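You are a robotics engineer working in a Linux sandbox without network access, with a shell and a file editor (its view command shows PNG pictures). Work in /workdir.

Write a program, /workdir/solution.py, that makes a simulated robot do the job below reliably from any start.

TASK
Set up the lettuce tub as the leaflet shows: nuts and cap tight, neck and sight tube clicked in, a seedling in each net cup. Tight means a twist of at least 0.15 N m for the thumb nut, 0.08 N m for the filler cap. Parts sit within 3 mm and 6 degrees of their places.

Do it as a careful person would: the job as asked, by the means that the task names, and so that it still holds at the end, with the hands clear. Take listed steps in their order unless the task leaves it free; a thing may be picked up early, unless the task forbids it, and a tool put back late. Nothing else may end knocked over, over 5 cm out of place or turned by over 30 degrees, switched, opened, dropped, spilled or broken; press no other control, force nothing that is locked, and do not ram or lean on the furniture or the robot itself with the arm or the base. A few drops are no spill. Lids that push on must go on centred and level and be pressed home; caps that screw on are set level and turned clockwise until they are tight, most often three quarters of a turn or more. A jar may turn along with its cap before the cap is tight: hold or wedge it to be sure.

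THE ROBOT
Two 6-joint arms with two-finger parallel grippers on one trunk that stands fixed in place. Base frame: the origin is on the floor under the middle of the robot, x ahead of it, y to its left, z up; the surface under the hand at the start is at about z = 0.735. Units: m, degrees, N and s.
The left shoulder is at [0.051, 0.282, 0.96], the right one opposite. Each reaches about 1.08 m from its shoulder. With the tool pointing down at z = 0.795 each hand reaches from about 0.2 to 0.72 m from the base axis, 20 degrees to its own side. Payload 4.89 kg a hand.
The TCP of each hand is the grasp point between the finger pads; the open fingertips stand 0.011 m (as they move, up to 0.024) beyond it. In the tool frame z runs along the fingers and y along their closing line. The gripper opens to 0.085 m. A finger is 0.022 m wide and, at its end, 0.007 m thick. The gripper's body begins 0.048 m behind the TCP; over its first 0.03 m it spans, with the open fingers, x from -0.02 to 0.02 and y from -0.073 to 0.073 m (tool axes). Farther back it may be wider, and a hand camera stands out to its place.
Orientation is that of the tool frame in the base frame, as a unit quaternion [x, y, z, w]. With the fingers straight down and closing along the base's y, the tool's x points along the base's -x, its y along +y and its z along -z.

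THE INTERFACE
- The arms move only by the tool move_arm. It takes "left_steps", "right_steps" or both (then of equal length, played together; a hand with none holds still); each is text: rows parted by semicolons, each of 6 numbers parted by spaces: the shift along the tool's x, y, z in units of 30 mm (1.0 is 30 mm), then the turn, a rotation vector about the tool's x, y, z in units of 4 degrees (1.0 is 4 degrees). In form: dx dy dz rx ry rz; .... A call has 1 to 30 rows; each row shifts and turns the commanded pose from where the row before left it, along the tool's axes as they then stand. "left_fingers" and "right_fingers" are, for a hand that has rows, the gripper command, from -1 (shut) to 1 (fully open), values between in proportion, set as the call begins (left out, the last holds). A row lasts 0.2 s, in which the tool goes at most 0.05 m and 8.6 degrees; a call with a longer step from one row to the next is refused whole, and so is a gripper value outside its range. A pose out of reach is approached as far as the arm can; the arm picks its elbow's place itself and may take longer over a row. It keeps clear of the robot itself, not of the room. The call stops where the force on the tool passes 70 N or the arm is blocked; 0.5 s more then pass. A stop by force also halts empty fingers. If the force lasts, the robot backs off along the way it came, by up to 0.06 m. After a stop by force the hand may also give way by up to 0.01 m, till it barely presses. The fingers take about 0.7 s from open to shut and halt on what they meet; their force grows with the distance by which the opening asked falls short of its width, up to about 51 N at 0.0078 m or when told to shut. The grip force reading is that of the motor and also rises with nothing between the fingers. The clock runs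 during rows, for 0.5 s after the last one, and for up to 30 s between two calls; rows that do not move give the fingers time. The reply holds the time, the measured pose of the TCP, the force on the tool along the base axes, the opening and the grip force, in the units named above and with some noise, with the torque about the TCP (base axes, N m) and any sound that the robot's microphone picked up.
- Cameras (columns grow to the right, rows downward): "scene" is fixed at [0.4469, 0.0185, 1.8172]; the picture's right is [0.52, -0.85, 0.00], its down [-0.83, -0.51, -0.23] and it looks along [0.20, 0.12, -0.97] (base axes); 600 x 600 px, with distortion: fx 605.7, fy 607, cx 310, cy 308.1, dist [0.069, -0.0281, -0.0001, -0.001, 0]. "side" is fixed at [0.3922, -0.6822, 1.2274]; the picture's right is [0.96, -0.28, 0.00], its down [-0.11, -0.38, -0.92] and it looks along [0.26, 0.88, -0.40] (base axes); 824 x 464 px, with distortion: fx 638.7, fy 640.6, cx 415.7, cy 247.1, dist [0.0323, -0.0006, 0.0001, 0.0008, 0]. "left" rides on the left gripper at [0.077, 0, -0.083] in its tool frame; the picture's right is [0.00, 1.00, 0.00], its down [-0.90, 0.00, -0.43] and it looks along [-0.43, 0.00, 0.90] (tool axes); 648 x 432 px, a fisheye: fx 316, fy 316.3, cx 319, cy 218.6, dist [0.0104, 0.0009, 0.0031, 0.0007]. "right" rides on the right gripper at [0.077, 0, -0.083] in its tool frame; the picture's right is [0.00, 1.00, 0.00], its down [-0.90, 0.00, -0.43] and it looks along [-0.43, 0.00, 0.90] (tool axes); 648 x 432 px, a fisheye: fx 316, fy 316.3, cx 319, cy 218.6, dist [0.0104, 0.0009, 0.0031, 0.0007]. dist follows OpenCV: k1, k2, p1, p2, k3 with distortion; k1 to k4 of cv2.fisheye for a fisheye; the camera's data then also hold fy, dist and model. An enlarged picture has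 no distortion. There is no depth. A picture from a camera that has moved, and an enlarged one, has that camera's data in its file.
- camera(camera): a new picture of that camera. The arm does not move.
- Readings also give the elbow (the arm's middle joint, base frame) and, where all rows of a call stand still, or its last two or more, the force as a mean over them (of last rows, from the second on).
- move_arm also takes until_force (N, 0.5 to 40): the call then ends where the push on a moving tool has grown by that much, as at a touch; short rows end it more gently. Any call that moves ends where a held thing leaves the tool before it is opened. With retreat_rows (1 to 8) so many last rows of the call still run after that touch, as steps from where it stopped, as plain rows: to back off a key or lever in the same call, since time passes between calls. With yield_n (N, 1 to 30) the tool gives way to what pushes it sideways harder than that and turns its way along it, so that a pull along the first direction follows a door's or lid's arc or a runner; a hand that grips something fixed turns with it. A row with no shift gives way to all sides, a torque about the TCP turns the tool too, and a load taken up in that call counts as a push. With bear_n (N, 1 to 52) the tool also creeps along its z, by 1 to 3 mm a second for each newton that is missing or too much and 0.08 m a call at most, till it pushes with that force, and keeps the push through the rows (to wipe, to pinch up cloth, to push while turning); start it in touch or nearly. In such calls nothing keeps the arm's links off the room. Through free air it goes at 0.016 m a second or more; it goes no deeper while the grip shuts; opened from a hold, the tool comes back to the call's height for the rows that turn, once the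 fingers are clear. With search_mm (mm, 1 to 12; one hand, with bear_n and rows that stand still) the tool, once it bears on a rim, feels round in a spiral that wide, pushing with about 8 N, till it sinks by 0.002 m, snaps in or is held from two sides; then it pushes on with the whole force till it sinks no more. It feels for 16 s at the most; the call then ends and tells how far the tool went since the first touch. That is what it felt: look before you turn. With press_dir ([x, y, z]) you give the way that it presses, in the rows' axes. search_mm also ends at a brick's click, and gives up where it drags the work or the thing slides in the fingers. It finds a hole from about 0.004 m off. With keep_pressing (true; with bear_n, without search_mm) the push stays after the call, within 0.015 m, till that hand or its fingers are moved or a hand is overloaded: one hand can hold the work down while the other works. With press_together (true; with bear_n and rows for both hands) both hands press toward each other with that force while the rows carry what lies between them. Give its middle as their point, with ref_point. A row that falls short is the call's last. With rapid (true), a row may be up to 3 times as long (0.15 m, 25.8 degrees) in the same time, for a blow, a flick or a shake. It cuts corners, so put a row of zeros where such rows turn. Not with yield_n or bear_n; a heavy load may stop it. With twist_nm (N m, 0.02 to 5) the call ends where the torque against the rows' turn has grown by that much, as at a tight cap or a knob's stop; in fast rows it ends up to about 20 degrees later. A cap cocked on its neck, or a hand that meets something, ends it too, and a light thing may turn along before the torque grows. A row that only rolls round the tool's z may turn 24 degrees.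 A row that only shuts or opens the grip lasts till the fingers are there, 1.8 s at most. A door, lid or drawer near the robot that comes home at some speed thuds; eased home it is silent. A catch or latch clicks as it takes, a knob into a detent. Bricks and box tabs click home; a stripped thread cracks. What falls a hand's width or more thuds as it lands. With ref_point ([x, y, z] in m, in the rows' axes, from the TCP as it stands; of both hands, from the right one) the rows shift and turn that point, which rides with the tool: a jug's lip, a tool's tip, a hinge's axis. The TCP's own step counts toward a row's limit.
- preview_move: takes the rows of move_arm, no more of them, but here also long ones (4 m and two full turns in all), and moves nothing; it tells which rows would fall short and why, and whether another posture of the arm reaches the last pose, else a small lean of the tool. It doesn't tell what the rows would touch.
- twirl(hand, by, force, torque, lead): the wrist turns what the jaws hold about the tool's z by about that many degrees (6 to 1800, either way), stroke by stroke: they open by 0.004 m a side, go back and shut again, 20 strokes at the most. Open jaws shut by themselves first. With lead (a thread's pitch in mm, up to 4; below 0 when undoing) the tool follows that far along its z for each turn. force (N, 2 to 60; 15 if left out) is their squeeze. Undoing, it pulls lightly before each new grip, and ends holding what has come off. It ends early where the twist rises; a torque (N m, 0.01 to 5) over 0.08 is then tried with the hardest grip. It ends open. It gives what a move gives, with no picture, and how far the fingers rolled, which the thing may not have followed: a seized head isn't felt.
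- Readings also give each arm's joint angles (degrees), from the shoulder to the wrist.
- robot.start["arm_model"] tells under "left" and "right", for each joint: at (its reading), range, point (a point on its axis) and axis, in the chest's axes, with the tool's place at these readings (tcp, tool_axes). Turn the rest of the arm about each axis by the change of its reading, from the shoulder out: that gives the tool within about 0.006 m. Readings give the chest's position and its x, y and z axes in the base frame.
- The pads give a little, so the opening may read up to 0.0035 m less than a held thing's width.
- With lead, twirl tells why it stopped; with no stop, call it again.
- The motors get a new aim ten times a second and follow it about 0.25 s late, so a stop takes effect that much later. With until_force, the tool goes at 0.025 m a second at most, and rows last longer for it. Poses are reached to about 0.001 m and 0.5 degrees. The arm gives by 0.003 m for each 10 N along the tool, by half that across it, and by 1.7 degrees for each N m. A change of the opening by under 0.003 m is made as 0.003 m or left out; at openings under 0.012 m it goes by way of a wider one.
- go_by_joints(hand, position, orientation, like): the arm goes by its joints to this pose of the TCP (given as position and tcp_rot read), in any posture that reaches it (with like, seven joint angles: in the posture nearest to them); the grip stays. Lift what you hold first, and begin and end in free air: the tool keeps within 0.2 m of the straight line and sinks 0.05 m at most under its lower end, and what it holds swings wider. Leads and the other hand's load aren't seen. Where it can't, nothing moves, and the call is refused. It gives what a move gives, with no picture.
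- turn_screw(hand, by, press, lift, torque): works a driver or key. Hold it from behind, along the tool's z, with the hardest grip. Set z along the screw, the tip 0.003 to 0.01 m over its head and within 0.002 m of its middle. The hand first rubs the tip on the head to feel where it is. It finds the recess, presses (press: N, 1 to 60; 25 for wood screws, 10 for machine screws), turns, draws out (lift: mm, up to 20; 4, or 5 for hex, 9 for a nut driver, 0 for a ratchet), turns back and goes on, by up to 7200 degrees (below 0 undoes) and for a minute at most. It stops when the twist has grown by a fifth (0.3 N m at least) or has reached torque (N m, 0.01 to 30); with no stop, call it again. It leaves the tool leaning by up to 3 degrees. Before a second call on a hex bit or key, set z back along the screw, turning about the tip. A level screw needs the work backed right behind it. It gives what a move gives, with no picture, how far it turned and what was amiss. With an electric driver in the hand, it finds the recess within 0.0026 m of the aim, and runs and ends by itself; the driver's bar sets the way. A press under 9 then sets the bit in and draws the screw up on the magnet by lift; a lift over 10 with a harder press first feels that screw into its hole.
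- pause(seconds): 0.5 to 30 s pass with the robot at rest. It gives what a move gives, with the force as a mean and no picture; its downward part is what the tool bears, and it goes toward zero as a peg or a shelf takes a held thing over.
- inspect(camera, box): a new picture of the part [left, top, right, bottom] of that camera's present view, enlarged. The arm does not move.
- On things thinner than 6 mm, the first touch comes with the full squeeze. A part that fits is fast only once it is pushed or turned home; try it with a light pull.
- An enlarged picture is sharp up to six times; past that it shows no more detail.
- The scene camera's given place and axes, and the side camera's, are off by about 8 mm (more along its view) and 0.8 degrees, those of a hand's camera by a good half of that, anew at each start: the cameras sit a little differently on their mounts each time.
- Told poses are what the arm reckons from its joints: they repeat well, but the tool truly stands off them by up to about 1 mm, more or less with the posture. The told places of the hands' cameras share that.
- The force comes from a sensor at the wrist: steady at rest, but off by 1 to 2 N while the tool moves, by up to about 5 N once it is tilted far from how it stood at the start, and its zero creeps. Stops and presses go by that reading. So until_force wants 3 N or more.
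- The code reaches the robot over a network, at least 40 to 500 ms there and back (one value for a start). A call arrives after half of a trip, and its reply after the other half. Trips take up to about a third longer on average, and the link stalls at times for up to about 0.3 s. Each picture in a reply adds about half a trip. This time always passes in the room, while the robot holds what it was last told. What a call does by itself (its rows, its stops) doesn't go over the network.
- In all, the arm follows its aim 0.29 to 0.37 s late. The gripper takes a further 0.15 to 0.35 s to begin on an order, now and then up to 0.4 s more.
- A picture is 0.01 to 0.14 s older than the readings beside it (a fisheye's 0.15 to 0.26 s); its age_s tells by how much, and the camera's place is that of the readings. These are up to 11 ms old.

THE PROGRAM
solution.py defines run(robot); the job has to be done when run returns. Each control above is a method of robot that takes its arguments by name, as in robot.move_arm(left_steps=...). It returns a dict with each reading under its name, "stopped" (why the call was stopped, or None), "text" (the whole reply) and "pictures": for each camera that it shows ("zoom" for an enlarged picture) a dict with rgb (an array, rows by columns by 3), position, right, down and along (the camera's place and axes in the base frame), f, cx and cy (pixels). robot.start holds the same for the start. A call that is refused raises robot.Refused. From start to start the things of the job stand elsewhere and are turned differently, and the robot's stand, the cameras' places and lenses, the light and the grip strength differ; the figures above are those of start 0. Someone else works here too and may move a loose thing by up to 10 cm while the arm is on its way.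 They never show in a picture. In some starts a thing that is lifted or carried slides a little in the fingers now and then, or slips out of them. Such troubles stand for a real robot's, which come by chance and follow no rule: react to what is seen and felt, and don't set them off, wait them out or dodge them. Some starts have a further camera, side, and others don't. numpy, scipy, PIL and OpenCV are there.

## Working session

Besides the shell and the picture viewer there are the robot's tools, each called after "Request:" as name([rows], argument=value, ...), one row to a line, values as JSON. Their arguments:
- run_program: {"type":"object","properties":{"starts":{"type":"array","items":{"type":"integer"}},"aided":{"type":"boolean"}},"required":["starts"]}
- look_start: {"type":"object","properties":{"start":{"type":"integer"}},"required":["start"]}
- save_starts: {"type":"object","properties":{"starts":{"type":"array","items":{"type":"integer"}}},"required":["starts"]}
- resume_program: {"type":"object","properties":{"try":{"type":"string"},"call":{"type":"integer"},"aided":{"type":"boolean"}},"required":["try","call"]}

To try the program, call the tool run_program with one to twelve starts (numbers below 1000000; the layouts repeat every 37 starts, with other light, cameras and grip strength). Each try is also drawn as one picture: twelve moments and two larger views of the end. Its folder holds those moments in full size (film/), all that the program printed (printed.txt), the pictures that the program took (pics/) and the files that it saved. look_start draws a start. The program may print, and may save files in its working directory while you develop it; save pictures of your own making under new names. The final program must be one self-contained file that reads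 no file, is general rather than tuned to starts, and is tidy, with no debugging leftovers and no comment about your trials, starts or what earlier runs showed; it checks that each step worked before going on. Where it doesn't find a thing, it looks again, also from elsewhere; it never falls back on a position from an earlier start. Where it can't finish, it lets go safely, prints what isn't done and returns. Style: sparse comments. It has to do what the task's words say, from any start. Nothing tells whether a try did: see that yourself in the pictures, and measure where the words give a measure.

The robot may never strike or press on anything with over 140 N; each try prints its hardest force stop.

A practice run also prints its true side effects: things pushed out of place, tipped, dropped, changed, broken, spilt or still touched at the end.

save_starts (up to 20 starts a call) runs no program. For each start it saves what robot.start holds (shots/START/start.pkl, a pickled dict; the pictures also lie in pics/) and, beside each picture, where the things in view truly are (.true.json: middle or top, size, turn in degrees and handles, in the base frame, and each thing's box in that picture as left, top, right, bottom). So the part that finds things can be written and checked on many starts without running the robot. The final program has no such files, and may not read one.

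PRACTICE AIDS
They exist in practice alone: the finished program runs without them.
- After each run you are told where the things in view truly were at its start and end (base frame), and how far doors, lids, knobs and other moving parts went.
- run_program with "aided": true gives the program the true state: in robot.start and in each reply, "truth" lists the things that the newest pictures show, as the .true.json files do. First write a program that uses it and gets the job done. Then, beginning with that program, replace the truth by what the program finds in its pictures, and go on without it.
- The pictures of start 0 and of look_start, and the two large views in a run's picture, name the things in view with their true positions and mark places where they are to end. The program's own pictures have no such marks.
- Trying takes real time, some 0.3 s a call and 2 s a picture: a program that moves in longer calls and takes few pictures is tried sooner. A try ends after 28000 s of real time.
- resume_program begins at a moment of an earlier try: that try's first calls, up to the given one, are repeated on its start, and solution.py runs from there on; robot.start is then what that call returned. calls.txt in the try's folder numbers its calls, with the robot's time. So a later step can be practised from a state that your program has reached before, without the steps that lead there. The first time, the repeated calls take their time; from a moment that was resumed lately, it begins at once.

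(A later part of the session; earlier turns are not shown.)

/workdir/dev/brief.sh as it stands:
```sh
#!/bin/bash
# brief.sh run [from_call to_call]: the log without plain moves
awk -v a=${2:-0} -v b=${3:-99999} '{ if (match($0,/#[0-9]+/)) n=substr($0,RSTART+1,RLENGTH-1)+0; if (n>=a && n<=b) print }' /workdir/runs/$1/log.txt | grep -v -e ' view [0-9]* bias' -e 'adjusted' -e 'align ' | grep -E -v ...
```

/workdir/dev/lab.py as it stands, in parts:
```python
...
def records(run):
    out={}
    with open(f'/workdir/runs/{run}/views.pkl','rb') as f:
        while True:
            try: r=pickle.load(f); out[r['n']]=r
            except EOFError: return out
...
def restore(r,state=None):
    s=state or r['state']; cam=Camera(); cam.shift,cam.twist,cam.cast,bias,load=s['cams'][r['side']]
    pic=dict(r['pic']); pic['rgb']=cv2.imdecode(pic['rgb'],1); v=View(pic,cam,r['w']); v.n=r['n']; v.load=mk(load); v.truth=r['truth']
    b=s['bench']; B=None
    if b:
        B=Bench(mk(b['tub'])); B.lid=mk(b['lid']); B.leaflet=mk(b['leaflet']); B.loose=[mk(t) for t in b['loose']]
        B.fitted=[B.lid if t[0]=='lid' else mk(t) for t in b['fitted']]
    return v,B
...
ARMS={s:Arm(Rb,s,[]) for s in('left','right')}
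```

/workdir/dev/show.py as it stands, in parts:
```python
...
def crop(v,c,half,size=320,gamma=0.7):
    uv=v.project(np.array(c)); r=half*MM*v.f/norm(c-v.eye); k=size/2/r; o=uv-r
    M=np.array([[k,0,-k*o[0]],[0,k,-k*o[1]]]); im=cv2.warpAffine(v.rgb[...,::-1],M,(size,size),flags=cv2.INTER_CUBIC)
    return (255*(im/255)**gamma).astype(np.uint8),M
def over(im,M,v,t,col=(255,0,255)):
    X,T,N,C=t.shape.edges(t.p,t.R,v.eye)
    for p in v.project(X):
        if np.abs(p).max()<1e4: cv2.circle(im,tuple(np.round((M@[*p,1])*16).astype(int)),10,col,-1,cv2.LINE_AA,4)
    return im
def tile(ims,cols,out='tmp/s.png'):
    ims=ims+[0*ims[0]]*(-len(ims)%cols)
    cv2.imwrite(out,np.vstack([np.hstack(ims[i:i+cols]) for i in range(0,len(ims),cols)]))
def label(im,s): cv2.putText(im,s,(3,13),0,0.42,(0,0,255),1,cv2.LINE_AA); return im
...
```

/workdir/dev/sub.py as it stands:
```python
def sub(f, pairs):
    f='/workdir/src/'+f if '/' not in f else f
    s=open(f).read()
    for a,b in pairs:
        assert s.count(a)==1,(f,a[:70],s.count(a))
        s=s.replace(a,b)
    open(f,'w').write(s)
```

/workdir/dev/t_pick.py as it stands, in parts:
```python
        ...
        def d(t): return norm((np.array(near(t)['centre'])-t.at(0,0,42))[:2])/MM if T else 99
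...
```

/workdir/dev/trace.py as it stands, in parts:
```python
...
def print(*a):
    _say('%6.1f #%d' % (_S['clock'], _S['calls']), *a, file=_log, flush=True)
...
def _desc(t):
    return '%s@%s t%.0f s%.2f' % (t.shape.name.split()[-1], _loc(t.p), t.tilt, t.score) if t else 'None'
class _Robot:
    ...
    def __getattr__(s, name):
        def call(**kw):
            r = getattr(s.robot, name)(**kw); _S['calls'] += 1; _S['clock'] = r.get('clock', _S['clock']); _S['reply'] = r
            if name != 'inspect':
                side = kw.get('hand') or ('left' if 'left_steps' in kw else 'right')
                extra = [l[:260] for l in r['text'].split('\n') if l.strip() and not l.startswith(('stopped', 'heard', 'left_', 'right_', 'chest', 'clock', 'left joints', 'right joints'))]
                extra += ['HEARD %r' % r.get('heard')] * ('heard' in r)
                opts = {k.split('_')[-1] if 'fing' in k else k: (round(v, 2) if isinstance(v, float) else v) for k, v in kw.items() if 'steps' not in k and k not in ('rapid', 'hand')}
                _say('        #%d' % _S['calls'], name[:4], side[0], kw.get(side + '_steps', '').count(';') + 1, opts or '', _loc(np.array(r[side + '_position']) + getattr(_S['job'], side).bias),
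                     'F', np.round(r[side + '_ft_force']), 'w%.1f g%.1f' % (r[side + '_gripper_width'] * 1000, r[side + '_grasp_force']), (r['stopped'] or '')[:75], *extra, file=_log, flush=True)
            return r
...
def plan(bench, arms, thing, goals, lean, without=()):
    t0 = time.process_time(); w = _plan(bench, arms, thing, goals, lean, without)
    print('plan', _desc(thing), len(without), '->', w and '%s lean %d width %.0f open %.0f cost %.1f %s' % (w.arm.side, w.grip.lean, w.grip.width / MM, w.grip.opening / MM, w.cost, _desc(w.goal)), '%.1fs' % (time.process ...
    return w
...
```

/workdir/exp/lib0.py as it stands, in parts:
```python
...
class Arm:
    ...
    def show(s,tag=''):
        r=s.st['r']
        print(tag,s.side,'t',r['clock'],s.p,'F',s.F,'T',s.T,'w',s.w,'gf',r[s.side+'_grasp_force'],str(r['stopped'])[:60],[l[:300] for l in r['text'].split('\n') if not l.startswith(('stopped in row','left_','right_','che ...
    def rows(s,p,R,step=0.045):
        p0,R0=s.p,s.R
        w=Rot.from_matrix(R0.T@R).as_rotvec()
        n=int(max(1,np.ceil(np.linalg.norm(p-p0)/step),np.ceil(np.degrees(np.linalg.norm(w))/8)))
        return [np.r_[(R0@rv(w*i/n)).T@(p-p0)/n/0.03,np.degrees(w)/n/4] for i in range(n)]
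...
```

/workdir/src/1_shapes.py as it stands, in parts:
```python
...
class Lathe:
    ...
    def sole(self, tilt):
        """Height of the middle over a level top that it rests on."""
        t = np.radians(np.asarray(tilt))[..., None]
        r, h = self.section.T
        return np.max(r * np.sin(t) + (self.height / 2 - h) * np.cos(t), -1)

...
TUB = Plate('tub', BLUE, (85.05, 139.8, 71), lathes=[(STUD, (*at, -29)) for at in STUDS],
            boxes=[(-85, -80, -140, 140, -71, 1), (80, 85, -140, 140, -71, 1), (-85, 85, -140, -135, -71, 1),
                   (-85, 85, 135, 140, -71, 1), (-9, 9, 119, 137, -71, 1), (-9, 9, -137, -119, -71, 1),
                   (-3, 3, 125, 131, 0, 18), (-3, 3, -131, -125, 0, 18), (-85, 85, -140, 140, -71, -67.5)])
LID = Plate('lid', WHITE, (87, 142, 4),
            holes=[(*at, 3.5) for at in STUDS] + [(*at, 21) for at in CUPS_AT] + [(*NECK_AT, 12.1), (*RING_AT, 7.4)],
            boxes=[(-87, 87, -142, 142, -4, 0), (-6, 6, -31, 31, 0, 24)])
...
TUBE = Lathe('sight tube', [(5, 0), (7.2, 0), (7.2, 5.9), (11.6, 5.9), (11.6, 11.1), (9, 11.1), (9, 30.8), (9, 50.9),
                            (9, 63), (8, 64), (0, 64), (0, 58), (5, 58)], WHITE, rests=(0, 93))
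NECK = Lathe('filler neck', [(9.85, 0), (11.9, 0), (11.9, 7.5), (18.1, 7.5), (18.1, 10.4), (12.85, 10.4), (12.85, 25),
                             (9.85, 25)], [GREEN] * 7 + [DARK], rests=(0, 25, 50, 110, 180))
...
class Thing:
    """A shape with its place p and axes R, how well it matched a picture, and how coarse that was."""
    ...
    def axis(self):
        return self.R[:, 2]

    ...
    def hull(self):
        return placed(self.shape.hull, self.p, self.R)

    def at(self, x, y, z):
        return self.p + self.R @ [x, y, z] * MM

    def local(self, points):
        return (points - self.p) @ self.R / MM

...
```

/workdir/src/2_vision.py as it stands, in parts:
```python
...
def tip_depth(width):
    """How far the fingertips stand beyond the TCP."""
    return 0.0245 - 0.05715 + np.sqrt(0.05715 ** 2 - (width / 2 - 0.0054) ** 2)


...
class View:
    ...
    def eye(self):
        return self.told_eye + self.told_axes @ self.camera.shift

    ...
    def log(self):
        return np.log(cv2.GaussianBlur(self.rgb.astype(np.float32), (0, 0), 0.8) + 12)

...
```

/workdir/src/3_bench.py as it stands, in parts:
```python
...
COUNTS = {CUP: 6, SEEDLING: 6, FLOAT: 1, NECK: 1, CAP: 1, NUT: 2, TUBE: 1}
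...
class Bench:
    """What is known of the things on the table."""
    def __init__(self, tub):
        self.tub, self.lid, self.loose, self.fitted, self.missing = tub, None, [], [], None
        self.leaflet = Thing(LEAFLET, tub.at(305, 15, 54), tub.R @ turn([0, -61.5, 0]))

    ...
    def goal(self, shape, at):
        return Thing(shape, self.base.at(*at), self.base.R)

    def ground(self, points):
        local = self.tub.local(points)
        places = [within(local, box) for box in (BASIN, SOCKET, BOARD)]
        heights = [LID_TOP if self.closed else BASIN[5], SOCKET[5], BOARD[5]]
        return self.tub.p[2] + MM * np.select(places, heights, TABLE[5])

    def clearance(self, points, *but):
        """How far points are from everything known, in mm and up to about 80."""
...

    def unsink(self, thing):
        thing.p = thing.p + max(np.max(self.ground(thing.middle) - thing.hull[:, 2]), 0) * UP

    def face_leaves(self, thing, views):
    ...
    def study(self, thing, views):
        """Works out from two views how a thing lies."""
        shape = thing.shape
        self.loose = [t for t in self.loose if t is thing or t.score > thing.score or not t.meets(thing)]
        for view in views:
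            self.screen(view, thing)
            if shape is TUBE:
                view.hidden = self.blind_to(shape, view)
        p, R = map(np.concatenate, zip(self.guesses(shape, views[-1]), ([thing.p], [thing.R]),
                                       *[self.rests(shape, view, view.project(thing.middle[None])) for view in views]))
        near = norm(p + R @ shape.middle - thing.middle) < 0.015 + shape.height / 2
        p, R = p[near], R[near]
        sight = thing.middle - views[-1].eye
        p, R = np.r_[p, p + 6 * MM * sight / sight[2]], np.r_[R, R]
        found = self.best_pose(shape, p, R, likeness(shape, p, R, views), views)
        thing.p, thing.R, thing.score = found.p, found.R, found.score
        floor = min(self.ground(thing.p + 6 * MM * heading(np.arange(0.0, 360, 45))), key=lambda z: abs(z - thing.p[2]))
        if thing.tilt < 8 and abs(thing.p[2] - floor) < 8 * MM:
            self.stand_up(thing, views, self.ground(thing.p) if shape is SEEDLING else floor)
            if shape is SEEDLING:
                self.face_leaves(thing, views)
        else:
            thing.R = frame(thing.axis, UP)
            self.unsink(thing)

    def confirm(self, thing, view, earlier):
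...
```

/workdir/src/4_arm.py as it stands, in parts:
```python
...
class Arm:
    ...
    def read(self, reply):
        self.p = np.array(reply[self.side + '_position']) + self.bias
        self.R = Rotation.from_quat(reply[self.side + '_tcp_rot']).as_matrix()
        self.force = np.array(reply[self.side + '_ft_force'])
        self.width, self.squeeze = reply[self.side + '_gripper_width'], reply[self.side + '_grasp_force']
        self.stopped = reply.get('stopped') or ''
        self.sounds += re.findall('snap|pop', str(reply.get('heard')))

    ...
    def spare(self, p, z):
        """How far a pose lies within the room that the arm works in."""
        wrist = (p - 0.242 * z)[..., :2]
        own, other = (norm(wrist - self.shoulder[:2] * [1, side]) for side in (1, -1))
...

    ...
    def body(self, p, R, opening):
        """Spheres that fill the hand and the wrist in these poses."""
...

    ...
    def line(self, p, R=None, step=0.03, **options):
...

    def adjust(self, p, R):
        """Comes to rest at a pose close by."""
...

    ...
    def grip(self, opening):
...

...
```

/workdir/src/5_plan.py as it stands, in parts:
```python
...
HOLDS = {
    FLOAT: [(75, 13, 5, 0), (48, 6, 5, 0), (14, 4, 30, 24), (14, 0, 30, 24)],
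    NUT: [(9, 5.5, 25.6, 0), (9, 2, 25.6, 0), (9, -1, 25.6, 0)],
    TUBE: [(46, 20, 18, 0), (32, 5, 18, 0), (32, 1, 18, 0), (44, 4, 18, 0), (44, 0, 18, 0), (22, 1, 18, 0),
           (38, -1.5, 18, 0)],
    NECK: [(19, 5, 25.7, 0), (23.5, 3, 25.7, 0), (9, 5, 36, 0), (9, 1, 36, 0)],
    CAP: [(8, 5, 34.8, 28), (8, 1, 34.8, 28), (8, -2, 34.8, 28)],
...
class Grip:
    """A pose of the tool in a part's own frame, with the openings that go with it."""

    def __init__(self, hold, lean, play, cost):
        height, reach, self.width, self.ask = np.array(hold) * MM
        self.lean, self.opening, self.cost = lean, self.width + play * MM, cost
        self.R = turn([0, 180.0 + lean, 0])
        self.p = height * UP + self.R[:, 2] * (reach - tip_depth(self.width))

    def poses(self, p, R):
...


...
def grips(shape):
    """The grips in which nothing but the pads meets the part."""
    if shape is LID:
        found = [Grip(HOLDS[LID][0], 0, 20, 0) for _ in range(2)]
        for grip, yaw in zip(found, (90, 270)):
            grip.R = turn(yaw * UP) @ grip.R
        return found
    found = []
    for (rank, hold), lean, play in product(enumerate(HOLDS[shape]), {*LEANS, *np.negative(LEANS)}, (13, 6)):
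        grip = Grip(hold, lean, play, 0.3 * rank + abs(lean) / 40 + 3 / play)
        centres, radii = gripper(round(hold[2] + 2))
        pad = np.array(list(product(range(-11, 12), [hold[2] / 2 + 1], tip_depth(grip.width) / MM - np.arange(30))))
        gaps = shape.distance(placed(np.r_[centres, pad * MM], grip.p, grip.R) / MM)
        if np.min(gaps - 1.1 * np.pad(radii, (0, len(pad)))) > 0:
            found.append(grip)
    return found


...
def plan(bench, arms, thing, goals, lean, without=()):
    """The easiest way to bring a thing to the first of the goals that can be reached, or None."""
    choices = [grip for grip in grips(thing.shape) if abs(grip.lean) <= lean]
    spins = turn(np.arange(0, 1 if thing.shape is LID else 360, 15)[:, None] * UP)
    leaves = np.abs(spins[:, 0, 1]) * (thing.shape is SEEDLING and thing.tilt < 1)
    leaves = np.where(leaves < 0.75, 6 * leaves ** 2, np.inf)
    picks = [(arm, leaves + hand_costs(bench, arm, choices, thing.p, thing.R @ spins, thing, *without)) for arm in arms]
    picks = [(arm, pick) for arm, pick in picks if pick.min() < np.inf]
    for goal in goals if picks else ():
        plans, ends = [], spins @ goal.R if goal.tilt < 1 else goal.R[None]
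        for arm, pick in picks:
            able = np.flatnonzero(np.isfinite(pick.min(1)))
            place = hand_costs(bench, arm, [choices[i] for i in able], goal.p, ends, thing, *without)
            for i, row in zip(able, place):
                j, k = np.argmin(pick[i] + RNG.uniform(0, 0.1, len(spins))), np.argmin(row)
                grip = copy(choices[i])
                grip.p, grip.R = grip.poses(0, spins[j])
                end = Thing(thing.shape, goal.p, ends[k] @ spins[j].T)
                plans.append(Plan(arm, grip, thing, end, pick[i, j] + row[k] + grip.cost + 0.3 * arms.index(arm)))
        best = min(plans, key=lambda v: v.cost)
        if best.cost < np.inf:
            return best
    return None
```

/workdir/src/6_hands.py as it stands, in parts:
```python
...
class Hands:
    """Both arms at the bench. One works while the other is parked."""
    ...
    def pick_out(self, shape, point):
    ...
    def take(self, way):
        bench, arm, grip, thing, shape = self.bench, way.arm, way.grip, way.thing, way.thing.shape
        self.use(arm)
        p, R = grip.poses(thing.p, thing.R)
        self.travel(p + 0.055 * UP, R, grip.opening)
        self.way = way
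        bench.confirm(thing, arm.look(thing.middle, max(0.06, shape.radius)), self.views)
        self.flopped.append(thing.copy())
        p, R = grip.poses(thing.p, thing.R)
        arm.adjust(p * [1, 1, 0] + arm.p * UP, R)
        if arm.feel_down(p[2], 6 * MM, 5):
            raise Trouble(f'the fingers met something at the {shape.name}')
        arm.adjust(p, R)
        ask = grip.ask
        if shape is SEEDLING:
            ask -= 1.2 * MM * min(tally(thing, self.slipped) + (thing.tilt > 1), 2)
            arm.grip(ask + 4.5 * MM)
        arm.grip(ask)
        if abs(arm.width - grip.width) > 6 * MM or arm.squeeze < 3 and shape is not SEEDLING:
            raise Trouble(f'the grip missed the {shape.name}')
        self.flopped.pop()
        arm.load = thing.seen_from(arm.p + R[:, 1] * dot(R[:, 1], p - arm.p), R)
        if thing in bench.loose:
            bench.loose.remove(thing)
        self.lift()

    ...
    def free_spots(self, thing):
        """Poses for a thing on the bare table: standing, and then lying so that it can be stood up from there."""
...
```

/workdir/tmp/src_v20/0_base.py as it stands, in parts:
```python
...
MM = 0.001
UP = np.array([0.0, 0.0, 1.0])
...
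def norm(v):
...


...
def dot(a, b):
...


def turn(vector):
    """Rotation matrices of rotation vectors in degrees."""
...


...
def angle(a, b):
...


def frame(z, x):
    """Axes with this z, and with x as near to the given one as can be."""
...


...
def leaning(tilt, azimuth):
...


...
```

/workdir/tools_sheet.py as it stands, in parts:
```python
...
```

```bash
cd /workdir && python3 - <<'E'
exec(open('dev/sub.py').read())
sub('dev/trace.py',[("not l.startswith(('stopped', 'heard',","not l.startswith(('stops so far', 'stopped', 'heard',"),
("    print('plan', _desc(thing), len(without),","    if thing not in without and (not without or thing in bench.loose): print('plan', _desc(thing), len(without),")])
E
sed -i "s/| grep -v -e ' view/| sed 's\/ stops so far.*N\/\/' | grep -v -e 'plan .* 1 -> ' -e ' view/" dev/brief.sh
for x in "12 145 151" "14 142 150" "14 159 167" "16 133 141"; do set -- $x; echo "== $1"; awk -v a=$2 -v b=$3 '{ if (match($0,/#[0-9]+/)) n=substr($0,RSTART+1,RLENGTH-1)+0; if (n>=a && n<=b) print }' runs/022_start$1/log.txt | grep -v -e ' 1 -> ' -e bias | sed -e 's/^ *//' -e 's/  */ /g' | cut -c1-150; done; cat dev/show.py
```

```text
== 12
#145 move r 7 {'fingers': -0.44} [ 228.7 -238.8 9. ] F [0. 0. 1.] w24.0 g0.0 
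597.9 #146 confirm tube@[ 263.9 -260. -66.2] t93 s0.65 [-0.12 0.15 0.38] shows 0.77
#147 move r 3 [ 228.6 -238.8 8.6] F [1. 0. 0.] w24.0 g0.1 
#148 move r 3 [ 228.6 -238.8 8.5] F [1. 0. 0.] w24.0 g0.1 
adjusted [ 0.05 -0.01 0. ] [ 0.2 0. -0.05]
#149 move r 16 {'until_force': 5} [ 228.8 -239.2 -46. ] F [0. 0. 1.] w24.0 g0.0 
adjusted [ 0.25 -0.41 -0.17] [ 0.2 0. -0.05]
#150 move r 1 {'fingers': -1.0} [ 228.9 -239. -45. ] F [1. 1. 0.] w0.0 g34.9 stopped in row 1 (right hand): the held thing left the tool; the commande
#151 move r 1 {'fingers': -1.0} [ 229. -239. -45.4] F [1. 0. 0.] w0.0 g34.9 
607.5 #151 Trying again: the grip missed the sight tube.
== 14
#142 move r 8 {'fingers': -0.27} [ 205.3 -228.3 18.8] F [0. 0. 1.] w31.3 g0.1 
643.4 #143 confirm tube@[ 235.4 -241.4 -58.5] t90 s0.89 [ 0.35 0.42 -0.47] shows 1.00
#144 move r 3 [ 205.8 -228. 18.7] F [-0. 0. 1.] w31.3 g0.1 
#145 move r 3 [ 205.7 -226.7 18.7] F [0. 0. 1.] w31.3 g0.1 
#146 move r 3 [ 206. -228. 18.8] F [ 0. -0. 1.] w31.3 g0.1 
adjusted [ 0.42 -0.18 0.1 ] [ 0.04 -0.17 -0.16]
#147 move r 16 {'until_force': 5} [ 205.5 -228.9 -36. ] F [0. 0. 1.] w31.3 g0.2 
#148 move r 3 [ 205.4 -227.9 -35.9] F [0. 1. 1.] w31.3 g0.1 
adjusted [-0.18 -0.08 0.27] [ 0.04 -0.17 -0.16]
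#149 move r 1 {'fingers': -1.0} [ 205.8 -228.4 -30.8] F [1. 1. 2.] w0.0 g36.8 stopped in row 1 (right hand): the held thing left the tool; the command
#150 move r 1 {'fingers': -1.0} [ 205.8 -228.2 -30.8] F [1. 1. 2.] w0.0 g36.6 
658.9 #150 Trying again: the grip missed the sight tube.
== 14
#159 move r 15 {'fingers': -0.27} [ 206.1 -233.6 19.9] F [0. 0. 1.] w31.3 g0.1 
692.2 #160 confirm tube@[ 236.9 -243.4 -58.5] t90 s0.89 [ 0.5 0.5 -0.8] shows 1.00
#161 move r 3 [ 205.9 -232.9 19.8] F [0. 0. 1.] w31.3 g0.0 
#162 move r 3 [ 205.9 -233.1 19.6] F [0. 1. 1.] w31.3 g0.1 
adjusted [ 0.13 -0.17 0.2 ] [0.04 0.09 0.23]
#163 move r 16 {'until_force': 5} [ 206.1 -233.3 -37. ] F [0. 0. 1.] w31.3 g0.0 
#164 move r 3 [ 206.1 -232.1 -36.2] F [0. 1. 1.] w31.3 g0.0 
#165 move r 3 [ 206.2 -233.3 -36.1] F [0. 1. 1.] w31.3 g0.0 
adjusted [ 0.43 -0.37 0.05] [0.04 0.09 0.23]
#166 move r 1 {'fingers': -1.0} [ 205.9 -233.4 -33.7] F [-1. 1. 2.] w0.0 g35.1 stopped in row 1 (right hand): the force on the tool passed its limit a
#167 move r 1 {'fingers': -1.0} [ 205.9 -233.3 -33.4] F [0. 1. 1.] w0.0 g34.8 stops so far: 1, the hardest at 70 N
707.4 #167 Trying again: the grip missed the sight tube.
== 16
#133 move r 7 {'fingers': -0.27} [ 194. -330.9 18.7] F [-1. 0. -0.] w31.7 g0.1 
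571.5 #134 confirm tube@[ 159.9 -327.6 -55.4] t95 s0.89 [-0.11 0.29 1.14] shows 1.00
#135 move r 3 [ 192.6 -331.6 19.6] F [ 1. 0. -1.] w31.7 g0.1 
#136 move r 3 [ 194. -332.2 19. ] F [-0. 0. -0.] w31.7 g0.2 
#137 move r 3 [ 193.2 -331.7 18.7] F [ 0. -0. -0.] w31.7 g0.1 
adjusted [-0.38 0.15 -0.4 ] [-0.02 -0.38 -0.17]
#138 move r 16 {'until_force': 5} [ 193.1 -331.5 -35.1] F [-0. 0. 1.] w31.7 g0.0 
#139 move r 3 [ 194.1 -332.3 -35.2] F [-1. 0. -0.] w31.7 g0.1 
#140 move r 3 [ 193.1 -331.6 -35.1] F [-1. 1. -1.] w31.7 g0.1 
adjusted [-0.48 0.25 -0.11] [ 0.23 0.07 -0.28]
#141 move r 1 {'fingers': -1.0} [ 194.6 -330.9 -28.3] F [-2. -0. 10.] w0.0 g38.4 
584.0 #141 Trying again: the grip missed the sight tube.
# show.py RUN n[:crop_mm] ... : crops round the view's centre, no overlay
exec(open('dev/lab.py').read())
def crop(v,c,half,size=320,gamma=0.7):
    uv=v.project(np.array(c)); r=half*MM*v.f/norm(c-v.eye); k=size/2/r; o=uv-r
    M=np.array([[k,0,-k*o[0]],[0,k,-k*o[1]]]); im=cv2.warpAffine(v.rgb[...,::-1],M,(size,size),flags=cv2.INTER_CUBIC)
    return (255*(im/255)**gamma).astype(np.uint8),M
def over(im,M,v,t,col=(255,0,255)):
    X,T,N,C=t.shape.edges(t.p,t.R,v.eye)
    for p in v.project(X):
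        if np.abs(p).max()<1e4: cv2.circle(im,tuple(np.round((M@[*p,1])*16).astype(int)),10,col,-1,cv2.LINE_AA,4)
    return im
def tile(ims,cols,out='tmp/s.png'):
    ims=ims+[0*ims[0]]*(-len(ims)%cols)
    cv2.imwrite(out,np.vstack([np.hstack(ims[i:i+cols]) for i in range(0,len(ims),cols)]))
def label(im,s): cv2.putText(im,s,(3,13),0,0.42,(0,0,255),1,cv2.LINE_AA); return im
if __name__=='__main__' and len(sys.argv)>1 and sys.argv[0].endswith('show.py'):
    ims=[]; half=30
    for a in sys.argv[1:]:
        if '_start' in a: run=a; R=records(a); continue
        if a.startswith('h'): half=float(a[1:]); continue
        r=R[int(a)]; v,B=restore(r); c=r['centre']
        if v.load: c=v.load.carried_by(v.tool_p,v.tool_R).middle
        im,M=crop(v,c,half,256); ims.append(label(im,run[9:]+':'+a))
    tile(ims,5)
```

```bash
cd /workdir && cat > dev/t_tube.py <<'E'
# run n1 n2 nconfirm ...: crops with the estimate (state after) drawn
exec(open('dev/show.py').read().split("if __name__")[0])
ims=[]; a=sys.argv[1:]
for run,n in zip(a[::2],a[1::2]):
    R=records(run); n=int(n); st=R[n]['state']; B=restore(R[n])[1]
    t=min([x for x in B.loose],key=lambda x:norm(x.middle-R[n]['centre']))
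    for k in (n-2,n-1,n,n+1):
        v=restore(R[k])[0]; im,M=crop(v,t.middle,55,330,1.0)
        if k<=n: over(im,M,v,t)
        ims.append(label(im,'%s:%d'%(run[9:],k)))
tile(ims,4)
E
for s in 12 14 16; do grep -E 'examine tube' runs/022_start$s/log.txt | head -3 | cut -c1-150; done; python3 dev/t_tube.py 022_start12 40 022_start14 40 022_start16 $(( $(grep -m1 -E 'examine tube' runs/022_start16/log.txt | sed 's/.*, \([0-9]*\)\]/\1/') + 1 ))
```

```text
 584.0 #144 examine tube@[ 265.  -259.5  -66.6] t93 s0.79 -> tube@[ 263.8 -260.3  -66.5] t93 s0.82 [38, 39]
 619.0 #159 examine tube@[ 289.6 -234.9  -65. ] t95 s0.83 -> tube@[ 290.5 -235.2  -67.1] t92 s0.81 [42, 43]
 627.9 #165 examine tube@[ 290.5 -235.2  -67.1] t92 s0.81 -> tube@[ 290.1 -235.3  -66.9] t93 s0.81 [45, 46]
 625.6 #141 examine tube@[ 217.7 -262.5  -57.6] t95 s0.94 -> tube@[ 235.1 -241.7  -58.7] t89 s0.90 [38, 39]
 673.4 #158 examine tube@[ 239.8 -243.2  -66.9] t93 s0.91 -> tube@[ 236.5 -243.6  -58.8] t88 s0.91 [42, 43]
 722.2 #175 examine tube@[ 250.1 -226.8  -73.2] t82 s0.91 -> tube@[ 245.9 -228.3  -65.2] t83 s0.64 [46, 47]
 556.7 #132 examine tube@[ 160.7 -321.7  -56.7] t95 s0.95 -> tube@[ 159.9 -328.   -57.7] t93 s0.88 [38, 39]
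 594.4 #149 examine tube@[ 161.6 -320.   -55.1] t96 s0.89 -> tube@[ 161.8 -320.2  -57.9] t93 s0.90 [42, 43]
 635.0 #163 examine tube@[-221.2  -32.5  -66.7] t93 s1.00 -> tube@[-220.2  -31.2  -66.6] t93 s0.86 [45, 46]
```

View /workdir/tmp/s.png

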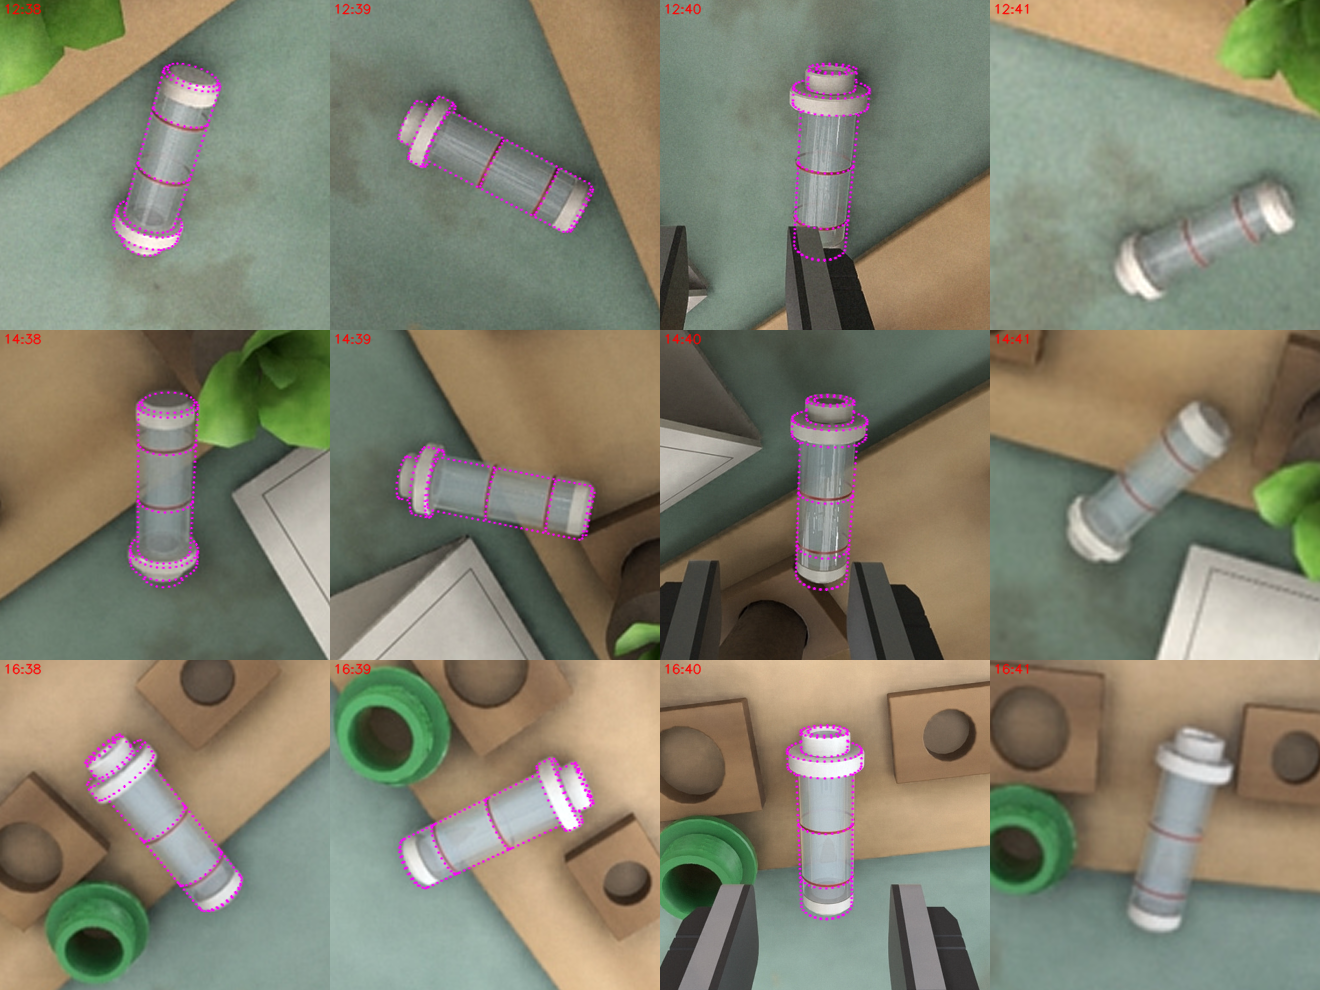

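```bash
cd /workdir && cat > dev/t_reach.py <<'E'
# for each first examine of a shape in the given runs: the plan that the present code makes
exec(open('dev/lab.py').read())
import re
name=sys.argv[1]; shape=[s for s in COUNTS if s.name.endswith(name)][0]
for run in sys.argv[2:]:
    R=records(run); last=None
    for l in open(f'runs/{run}/log.txt'):
        m=re.search(r'examine %s.*-> %s.*\[(\d+), (\d+)\]$'%(name,name),l)
        if not m: continue
        n1,n2=int(m[1]),int(m[2]); r=R[n2]
        if last is not None and norm(r['centre']-last)<0.008 or len(r['state']['bench']['fitted'])>20: continue
        last=r['centre']; V=[restore(R[n1],r['state'])[0]]; v,B=restore(r); V.append(v)
        if B.tub.local(last)[0]<-170 and B.tub.local(last)[1]>-200: continue
        H=Hands.__new__(Hands); H.bench,H.views=B,V; H.left,H.right=ARMS['left'],ARMS['right']; H.arm=ARMS[r['side']]
        t=H.pick_out(shape,r['centre'])
        if not t or t.tilt<1: continue
        w=plan(B,H.arms,t,H.free_spots(t),180); s='NONE'
        if w:
            p,Rg=w.grip.poses(t.p,t.R); z=t.local(p+Rg[:,2]*tip_depth(w.grip.width)); d=Rg[:,2]@t.R
            reach=dot(z[:2],d[:2])/max(norm(d[:2])**2,1e-6)
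            s='%s lean %d h %.0f reach %.1f open %.0f tilt %.0f cost %.1f -> t%.0f'%(w.arm.side[0],w.grip.lean,z[2]-reach*d[2],reach,w.grip.opening/MM,angle(Rg[:,2],-UP),w.cost,w.goal.tilt)
        print(run,n2,'tubx %.2f y %.2f'%tuple(B.tub.p[:2]),B.tub.local(t.middle).round(1),'az %.0f t%.0f'%(np.degrees(np.arctan2(t.axis[1],t.axis[0])),t.tilt),s,flush=True)
E
RA="019_start0 019_start6 019_start7 019_start11 020_start1 020_start2 020_start3 020_start5 020_start8 020_start9 020_start10"; RB=$(echo 022_start{12..19}); (python3 dev/t_reach.py tube $RA > tmp/a.txt 2>&1 & python3 dev/t_reach.py tube $RB > tmp/b.txt 2>&1; wait); cat tmp/a.txt tmp/b.txt | cut -c1-170
```

```text
019_start0 67 tubx 0.66 y 0.23 [ 121.3 -294.2  -58.6] az 82 t90 NONE
019_start0 77 tubx 0.66 y 0.23 [-209.  -223.2  -68.5] az 30 t92 r lean -55 h 32 reach 1.0 open 31 tilt 37 cost 6.9 -> t0
019_start6 48 tubx 0.76 y 0.18 [ 268.2 -217.8  -64.3] az -4 t82 NONE
019_start6 52 tubx 0.76 y 0.18 [ 222.1 -278.2  -62.9] az -163 t79 r lean 55 h 32 reach 1.0 open 31 tilt 24 cost 5.8 -> t0
019_start7 52 tubx 0.71 y 0.28 [ 177.4 -477.9  -68.8] az 5 t93 r lean -90 h 32 reach 5.0 open 31 tilt 3 cost 4.9 -> t93
019_start11 41 tubx 0.71 y 0.13 [ 162.7 -232.9  -59.6] az 165 t93 r lean 63 h 38 reach -1.5 open 31 tilt 33 cost 9.2 -> t0
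019_start11 45 tubx 0.71 y 0.13 [ 164.4 -228.6  -59.5] az 166 t92 r lean 63 h 38 reach -1.5 open 31 tilt 33 cost 8.8 -> t0
020_start1 58 tubx 0.76 y 0.13 [ 197.4 -496.9  -68.6] az 16 t92 r lean -90 h 32 reach 1.0 open 31 tilt 15 cost 5.2 -> t93
020_start2 39 tubx 0.66 y 0.13 [ 243.5 -393.5  -68. ] az -130 t94 r lean -45 h 22 reach 1.0 open 31 tilt 49 cost 7.4 -> t0
020_start3 39 tubx 0.61 y 0.23 [ 196.3 -243.4  -58.5] az 72 t90 l lean -90 h 32 reach 5.0 open 31 tilt 0 cost 5.2 -> t93
020_start5 43 tubx 0.76 y 0.08 [ 115.9 -289.   -58.9] az 81 t94 NONE
020_start8 42 tubx 0.66 y 0.18 [ 243.3 -319.4  -68.2] az -91 t94 r lean 55 h 32 reach 1.0 open 31 tilt 39 cost 6.2 -> t0
020_start9 39 tubx 0.76 y 0.23 [ 162.3 -248.9  -59.5] az -19 t93 l lean -110 h 32 reach 1.0 open 24 tilt 22 cost 7.2 -> t93
020_start10 42 tubx 0.71 y 0.23 [ 221.2 -403.9  -63.8] az 155 t81 r lean 63 h 32 reach 1.0 open 31 tilt 18 cost 5.7 -> t0
022_start12 39 tubx 0.76 y 0.18 [ 243.2 -235.9  -68.2] az 130 t93 r lean -90 h 38 reach -1.5 open 24 tilt 30 cost 9.2 -> t93
022_start12 43 tubx 0.76 y 0.18 [ 267.  -213.4  -68.1] az 137 t92 NONE
022_start13 39 tubx 0.76 y 0.18 [ 198.4 -434.2  -62.9] az -124 t104 r lean -63 h 32 reach 1.0 open 31 tilt 44 cost 8.5 -> t0
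022_start14 39 tubx 0.76 y 0.08 [ 209.4 -222.7  -58.1] az 143 t89 r lean -90 h 32 reach 1.0 open 31 tilt 15 cost 6.0 -> t93
022_start14 43 tubx 0.76 y 0.08 [ 208.7 -227.8  -57.7] az 150 t88 r lean 63 h 22 reach 1.0 open 31 tilt 29 cost 10.3 -> t0
022_start14 47 tubx 0.76 y 0.08 [ 217.8 -216.1  -61.9] az 158 t78 r lean 63 h 38 reach -1.5 open 31 tilt 21 cost 8.7 -> t0
022_start15 55 tubx 0.61 y 0.23 [ 236.  -425.1  -68.5] az 56 t93 r lean 63 h 38 reach -1.5 open 24 tilt 33 cost 9.9 -> t0
022_start15 59 tubx 0.61 y 0.23 [ 238.9 -403.3  -68.3] az 48 t94 r lean -90 h 32 reach 1.0 open 31 tilt 4 cost 5.0 -> t93
022_start16 39 tubx 0.66 y 0.13 [ 191.6 -331.5  -59.3] az -7 t93 r lean -90 h 32 reach 1.0 open 31 tilt 3 cost 5.2 -> t93
022_start18 49 tubx 0.71 y 0.18 [ 188.5 -233.2  -59. ] az -167 t91 r lean 55 h 44 reach -0.0 open 31 tilt 36 cost 6.9 -> t0
022_start19 39 tubx 0.66 y 0.23 [ 150.8 -250.9  -59.5] az 29 t93 l lean -90 h 32 reach 1.0 open 31 tilt 3 cost 5.4 -> t93
```

```bash
cd /workdir && cp -r src tmp/src_v22 && cat > /tmp/e3.py <<'E'
exec(open('dev/sub.py').read())
sub('5_plan.py',[
("""    TUBE: [(46, 20, 18, 0), (32, 5, 18, 0), (32, 1, 18, 0), (44, 4, 18, 0), (44, 0, 18, 0), (22, 1, 18, 0),
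           (38, -1.5, 18, 0)],
""","""    TUBE: [(46, 20, 18, 0), (32, 5, 18, 0), (44, 4, 18, 0), (32, 2.5, 18, 0), (44, 1, 18, 0), (22, 1, 18, 0),
           (38, -1.5, 18, 0)],
"""),
('''    def __init__(self, hold, lean, play, cost):
        height, reach, self.width, self.ask = np.array(hold) * MM
        self.lean, self.opening, self.cost = lean, self.width + play * MM, cost
        self.R = turn([0, 180.0 + lean, 0])
        self.p = height * UP + self.R[:, 2] * (reach - tip_depth(self.width))
''','''    def __init__(self, hold, rank, lean, roll, play):
        height, reach, self.width, self.ask = np.array(hold) * MM
        self.lean, self.opening = lean, self.width + play * MM
        self.R = turn([0, 180.0 + lean, 0]) @ turn(roll * UP)
        self.p = height * UP + self.R[:, 2] * (reach - tip_depth(self.width))
        past_axis = reach * abs(self.R[0, 2]) + 6 * MM * abs(self.R[2, 2])
        self.lack = max(4 * MM - past_axis, 0) * (roll == 0)  # a round part slips from so shallow a grip
        self.cost = 0.3 * rank + abs(lean) / 40 + 3 / play + 0.6 * self.lack / MM
'''),
('''        found = [Grip(HOLDS[LID][0], 0, 20, 0) for _ in range(2)]
        for grip, yaw in zip(found, (90, 270)):
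            grip.R = turn(yaw * UP) @ grip.R
        return found
    found = []
''','''        return [Grip(HOLDS[LID][0], 0, 0, roll, 20) for roll in (90, -90)]
    found, length = [], shape.height / MM
    if shape in (TUBE, NECK):
        found = [Grip((length / 2, reach, length, 0), rank, 90, roll, 11)
                 for (rank, reach), roll in product(((4, 4), (6, 0)), (90, -90))]
'''),
("grip = Grip(hold, lean, play, 0.3 * rank + abs(lean) / 40 + 3 / play)","grip = Grip(hold, rank, lean, 0, play)"),
("spins @ goal.R if goal.tilt < 1 else goal.R[None]","spins @ goal.R if goal.tilt < 1 else goal.R @ spins[::12]"),
])
sub('6_hands.py',[
("""        arm.adjust(p, R)
        ask = grip.ask
""","""        arm.adjust(p, R)
        if grip.lack > 0.5 * MM:
            arm.line(p + grip.lack * R[:, 2], R, step=0.0012, until_force=4)
        ask = grip.ask
"""),
])
sub('3_bench.py',[
('''    def unsink(self, thing):
        thing.p = thing.p + max(np.max(self.ground(thing.middle) - thing.hull[:, 2]), 0) * UP
''','''    def lay_down(self, thing):
        """Sets a thing on the ground if it seems to be sunk, or to float a little."""
        gap = np.min(thing.hull[:, 2] - self.ground(thing.hull))
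        thing.p = thing.p - min(np.clip(gap, 0, 2.5 * MM), thing.hull[:, 2].min() - self.ground(thing.middle)) * UP
'''),
("""            thing.R = frame(thing.axis, UP)
            self.unsink(thing)""","""            thing.R = frame(thing.axis, UP)
            self.lay_down(thing)"""),
("""            self.unsink(thing)
        least""","""            self.lay_down(thing)
        least"""),
])
E
python3 /tmp/e3.py && cat > dev/t_rand.py <<'E'
# random lying poses of a shape, no loose neighbours: share without a plan. argv: shape, seed, count
exec(open('dev/lab.py').read())
shape=[s for s in COUNTS if s.name.endswith(sys.argv[1])][0]; G=np.random.default_rng(int(sys.argv[2])); n=0; out=[]
while n<int(sys.argv[3]):
    tub=Thing(TUB,np.array([G.choice([0.71,0.76,0.76]),G.choice([0.08,0.13,0.18,0.23]),0.815]),np.eye(3)); B=Bench(tub)
    B.leaflet.p=B.leaflet.at(0,G.uniform(-30,50),0); B.lid=Thing(LID,tub.at(0,0,6),np.eye(3)); B.fitted=[B.lid]
    m=tub.at(G.uniform(110,285),G.uniform(-500,-205),0); tilt=min(shape.rests,key=lambda t:abs(t-90)); az=G.uniform(0,360)
    R=frame(leaning(np.array(float(tilt)),az),UP); m[2]=B.ground(m)+shape.sole(tilt); t=Thing(shape,m-R@shape.middle,R)
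    if B.clearance(t.hull).min()<-0.5: continue
    n+=1; B.loose=[t]; H=Hands.__new__(Hands); H.bench=B; H.left,H.right=ARMS['left'],ARMS['right']; H.arm=H.right
    w=plan(B,H.arms,t,H.free_spots(t),180)
    tag='NONE' if not w else 'end' if abs(w.grip.width-shape.height)<1e-6 else 'lack%.1f'%(w.grip.lack/MM) if w.grip.lack>0.002 else 'ok'
    out.append(tag)
    if tag not in('ok','end'): print(tag,tub.p[:2],tub.local(m).round(),'az %.0f'%az,w and 'lean %d cost %.1f'%(w.grip.lean,w.cost))
print({k:out.count(k) for k in set(out)})
E
(python3 dev/t_reach.py tube $(echo 022_start{12..19}) 019_start0 019_start6 019_start11 020_start2 020_start5 020_start9 > tmp/a.txt 2>&1 & timeout 500 python3 dev/t_rand.py tube 1 100 > tmp/b.txt 2>&1; wait); cat tmp/a.txt tmp/b.txt | cut -c1-170
```

```text
022_start12 39 tubx 0.76 y 0.18 [ 243.2 -235.9  -68.5] az 130 t93 r lean -90 h 38 reach -1.5 open 24 tilt 30 cost 13.2 -> t93
022_start12 43 tubx 0.76 y 0.18 [ 266.9 -213.5  -68.1] az 137 t91 NONE
022_start13 39 tubx 0.76 y 0.18 [ 198.4 -434.2  -62.9] az -124 t104 r lean -55 h 22 reach 1.0 open 24 tilt 57 cost 9.1 -> t0
022_start14 39 tubx 0.76 y 0.08 [ 209.4 -222.7  -58.2] az 143 t89 r lean 90 h 32 reach 5.0 open 31 tilt 15 cost 5.4 -> t93
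022_start14 43 tubx 0.76 y 0.08 [ 208.7 -227.8  -57.6] az 150 t88 r lean 63 h 22 reach 1.0 open 31 tilt 29 cost 10.5 -> t0
022_start14 47 tubx 0.76 y 0.08 [ 217.8 -216.1  -62.5] az 158 t78 r lean 63 h 38 reach -1.5 open 31 tilt 21 cost 10.5 -> t0
022_start15 55 tubx 0.61 y 0.23 [ 236.  -425.1  -68.5] az 56 t93 r lean 63 h 38 reach -1.5 open 24 tilt 33 cost 11.5 -> t0
022_start15 59 tubx 0.61 y 0.23 [ 238.9 -403.3  -68.3] az 48 t94 r lean 90 h 44 reach 4.0 open 31 tilt 4 cost 5.2 -> t93
022_start16 39 tubx 0.66 y 0.13 [ 191.6 -331.5  -59.3] az -7 t93 r lean 90 h 32 reach 4.0 open 75 tilt 3 cost 5.5 -> t93
022_start18 49 tubx 0.71 y 0.18 [ 188.5 -233.2  -59. ] az -167 t91 r lean 55 h 44 reach 4.0 open 31 tilt 36 cost 6.7 -> t0
022_start19 39 tubx 0.66 y 0.23 [ 150.8 -250.9  -59.5] az 29 t93 l lean 90 h 44 reach 4.0 open 31 tilt 3 cost 6.8 -> t93
019_start0 67 tubx 0.66 y 0.23 [ 121.3 -294.2  -58.6] az 82 t90 r lean 90 h 32 reach 4.0 open 75 tilt 15 cost 7.4 -> t93
019_start0 77 tubx 0.66 y 0.23 [-209.  -223.2  -68.5] az 30 t92 r lean -45 h 22 reach 1.0 open 31 tilt 47 cost 7.0 -> t0
019_start6 48 tubx 0.76 y 0.18 [ 268.3 -217.8  -64.3] az -4 t82 NONE
019_start6 52 tubx 0.76 y 0.18 [ 222.1 -278.2  -63.1] az -163 t80 r lean 63 h 44 reach 4.0 open 31 tilt 17 cost 5.8 -> t0
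019_start11 41 tubx 0.71 y 0.13 [ 162.7 -232.9  -59.6] az 165 t93 r lean 63 h 38 reach -1.5 open 31 tilt 33 cost 10.8 -> t0
019_start11 45 tubx 0.71 y 0.13 [ 164.4 -228.6  -59.5] az 166 t92 r lean 63 h 38 reach -1.5 open 31 tilt 33 cost 10.3 -> t0
020_start2 39 tubx 0.66 y 0.13 [ 243.5 -393.5  -68. ] az -130 t94 r lean -45 h 22 reach 1.0 open 31 tilt 49 cost 7.5 -> t0
020_start5 43 tubx 0.76 y 0.08 [ 115.9 -289.   -58.7] az 81 t95 NONE
020_start9 39 tubx 0.76 y 0.23 [ 162.3 -248.9  -59.5] az -19 t93 r lean 90 h 32 reach 4.0 open 75 tilt 30 cost 7.8 -> t93
lack2.6 [0.71 0.18] [ 144. -263.  -59.] az 69 lean 63 cost 10.0
lack2.6 [0.71 0.08] [ 139. -389.  -59.] az 114 lean 63 cost 9.6
lack2.6 [0.76 0.23] [ 270. -302.  -68.] az 249 lean 63 cost 10.2
lack2.6 [0.76 0.13] [ 251. -421.  -68.] az 102 lean 63 cost 10.1
NONE [0.76 0.23] [ 255. -260.  -68.] az 333 None
lack2.6 [0.71 0.23] [ 223. -418.  -68.] az 256 lean 63 cost 10.7
lack2.6 [0.76 0.18] [ 243. -291.  -68.] az 260 lean 63 cost 9.9
lack2.6 [0.76 0.08] [ 262. -402.  -68.] az 115 lean 63 cost 9.7
lack2.6 [0.71 0.08] [ 151. -264.  -59.] az 231 lean 63 cost 9.8
lack2.6 [0.76 0.13] [ 143. -217.  -59.] az 289 lean 63 cost 9.9
lack2.6 [0.76 0.18] [ 233. -239.  -68.] az 272 lean 63 cost 10.4
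NONE [0.76 0.18] [ 272. -246.  -68.] az 110 None
NONE [0.76 0.23] [ 285. -219.  -68.] az 240 None
{'end': 34, 'lack2.6': 10, 'NONE': 3, 'ok': 53}
```

```bash
cd /workdir && cat > dev/t_why.py <<'E'
# why no grip: run n -> best grips by room, ignoring loose things
exec(open('dev/show.py').read().split("if __name__")[0])
ims=[]
for run,n in zip(sys.argv[1::2],map(int,sys.argv[2::2])):
    R=records(run); r=R[n]; V=[restore(R[n-1],r['state'])[0]]; v,B=restore(r); V.append(v)
    H=Hands.__new__(Hands); H.bench,H.views=B,V
    shape=min(B.loose,key=lambda x:norm(x.middle-r['centre'])).shape; t=H.pick_out(shape,r['centre']); print(run,B.tub.local(B.leaflet.p),[(x.shape.name[-4:],B.tub.local(x.middle).round().tolist()) for x in B.loose if norm(x.middle-t.middle)<0.13])
    for w in V:
        im,M=crop(w,t.middle,110,400,1.0); over(im,M,w,t); over(im,M,w,B.leaflet,(0,0,255)); ims.append(im)
    B.loose=[t]; spins=turn(np.arange(0,360,15)[:,None]*UP); rows=[]
    for arm in ARMS.values():
        for g in grips(shape):
            p,Rg=g.poses(t.p,t.R@spins); sp=np.minimum(*[arm.spare(p+k*UP,Rg[...,2]) for k in (0,0.07)]); ok=(sp>0.012)&(angle(Rg[...,2],-UP)<65)&(np.abs(arm.roll(p,Rg))<168)
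            for j in np.flatnonzero(ok):
                c,rad=arm.body(p[j],Rg[j],g.opening); gaps=B.clearance(c,t)-rad; k=gaps.argmin()
                rows.append((gaps[k],arm.side,g.lean,round(g.width/MM),round(g.lack/MM,1),j*15,round(angle(Rg[j][:,2],-UP)),round(sp[j],3),B.tub.local(c[k]).round().tolist(),rad[k]))
    for x in sorted(rows,key=lambda x:-x[0])[:6]: print('   ',*x)
tile(ims,4)
E
python3 dev/t_why.py 019_start6 48 022_start12 43 | cut -c1-200
```

```text
019_start6 [305.62  16.57  54.85] [('tube', [216.0, -280.0, -59.0]), ('ling', [172.0, -172.0, -30.0]), ('tube', [268.0, -218.0, -64.0])]
    -0.7312163186515619 right -110 18 3.4 225 52 0.022 [265.0, -230.0, -80.0] 0.0
    -0.7312163186515619 right 110 18 3.4 45 52 0.022 [265.0, -230.0, -80.0] 0.0
    -1.4725495070940724 right -110 18 1.0 225 52 0.015 [272.0, -228.0, -80.0] 0.0
    -1.4725495070940724 right 110 18 1.0 45 52 0.015 [272.0, -228.0, -80.0] 0.0
    -1.652347551824505 right -110 18 3.4 210 40 0.02 [263.0, -200.0, -57.0] 0.0
    -1.652347551824505 right 110 18 3.4 30 40 0.02 [263.0, -200.0, -57.0] 0.0
022_start12 [301.13  65.17  55.19] [('tube', [267.0, -213.0, -68.0]), ('ling', [150.0, -213.0, -30.0])]
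    3.466073255821186 right 90 64 0.0 315 45 0.025 [228.0, -191.0, -76.0] 0.0
    0.6394351183830054 right 90 64 0.0 315 45 0.022 [230.0, -189.0, -78.0] 0.0
    -1.050369205525584 right -72 18 3.6 150 36 0.021 [244.0, -213.0, -80.0] 0.0
    -1.050369205525584 right 72 18 3.6 330 36 0.021 [244.0, -213.0, -80.0] 0.0
    -2.246668287796922 right -90 18 5.5 135 45 0.033 [245.0, -213.0, -81.0] 0.0
    -2.246668287796922 right 90 18 5.5 315 45 0.033 [245.0, -213.0, -81.0] 0.0
```

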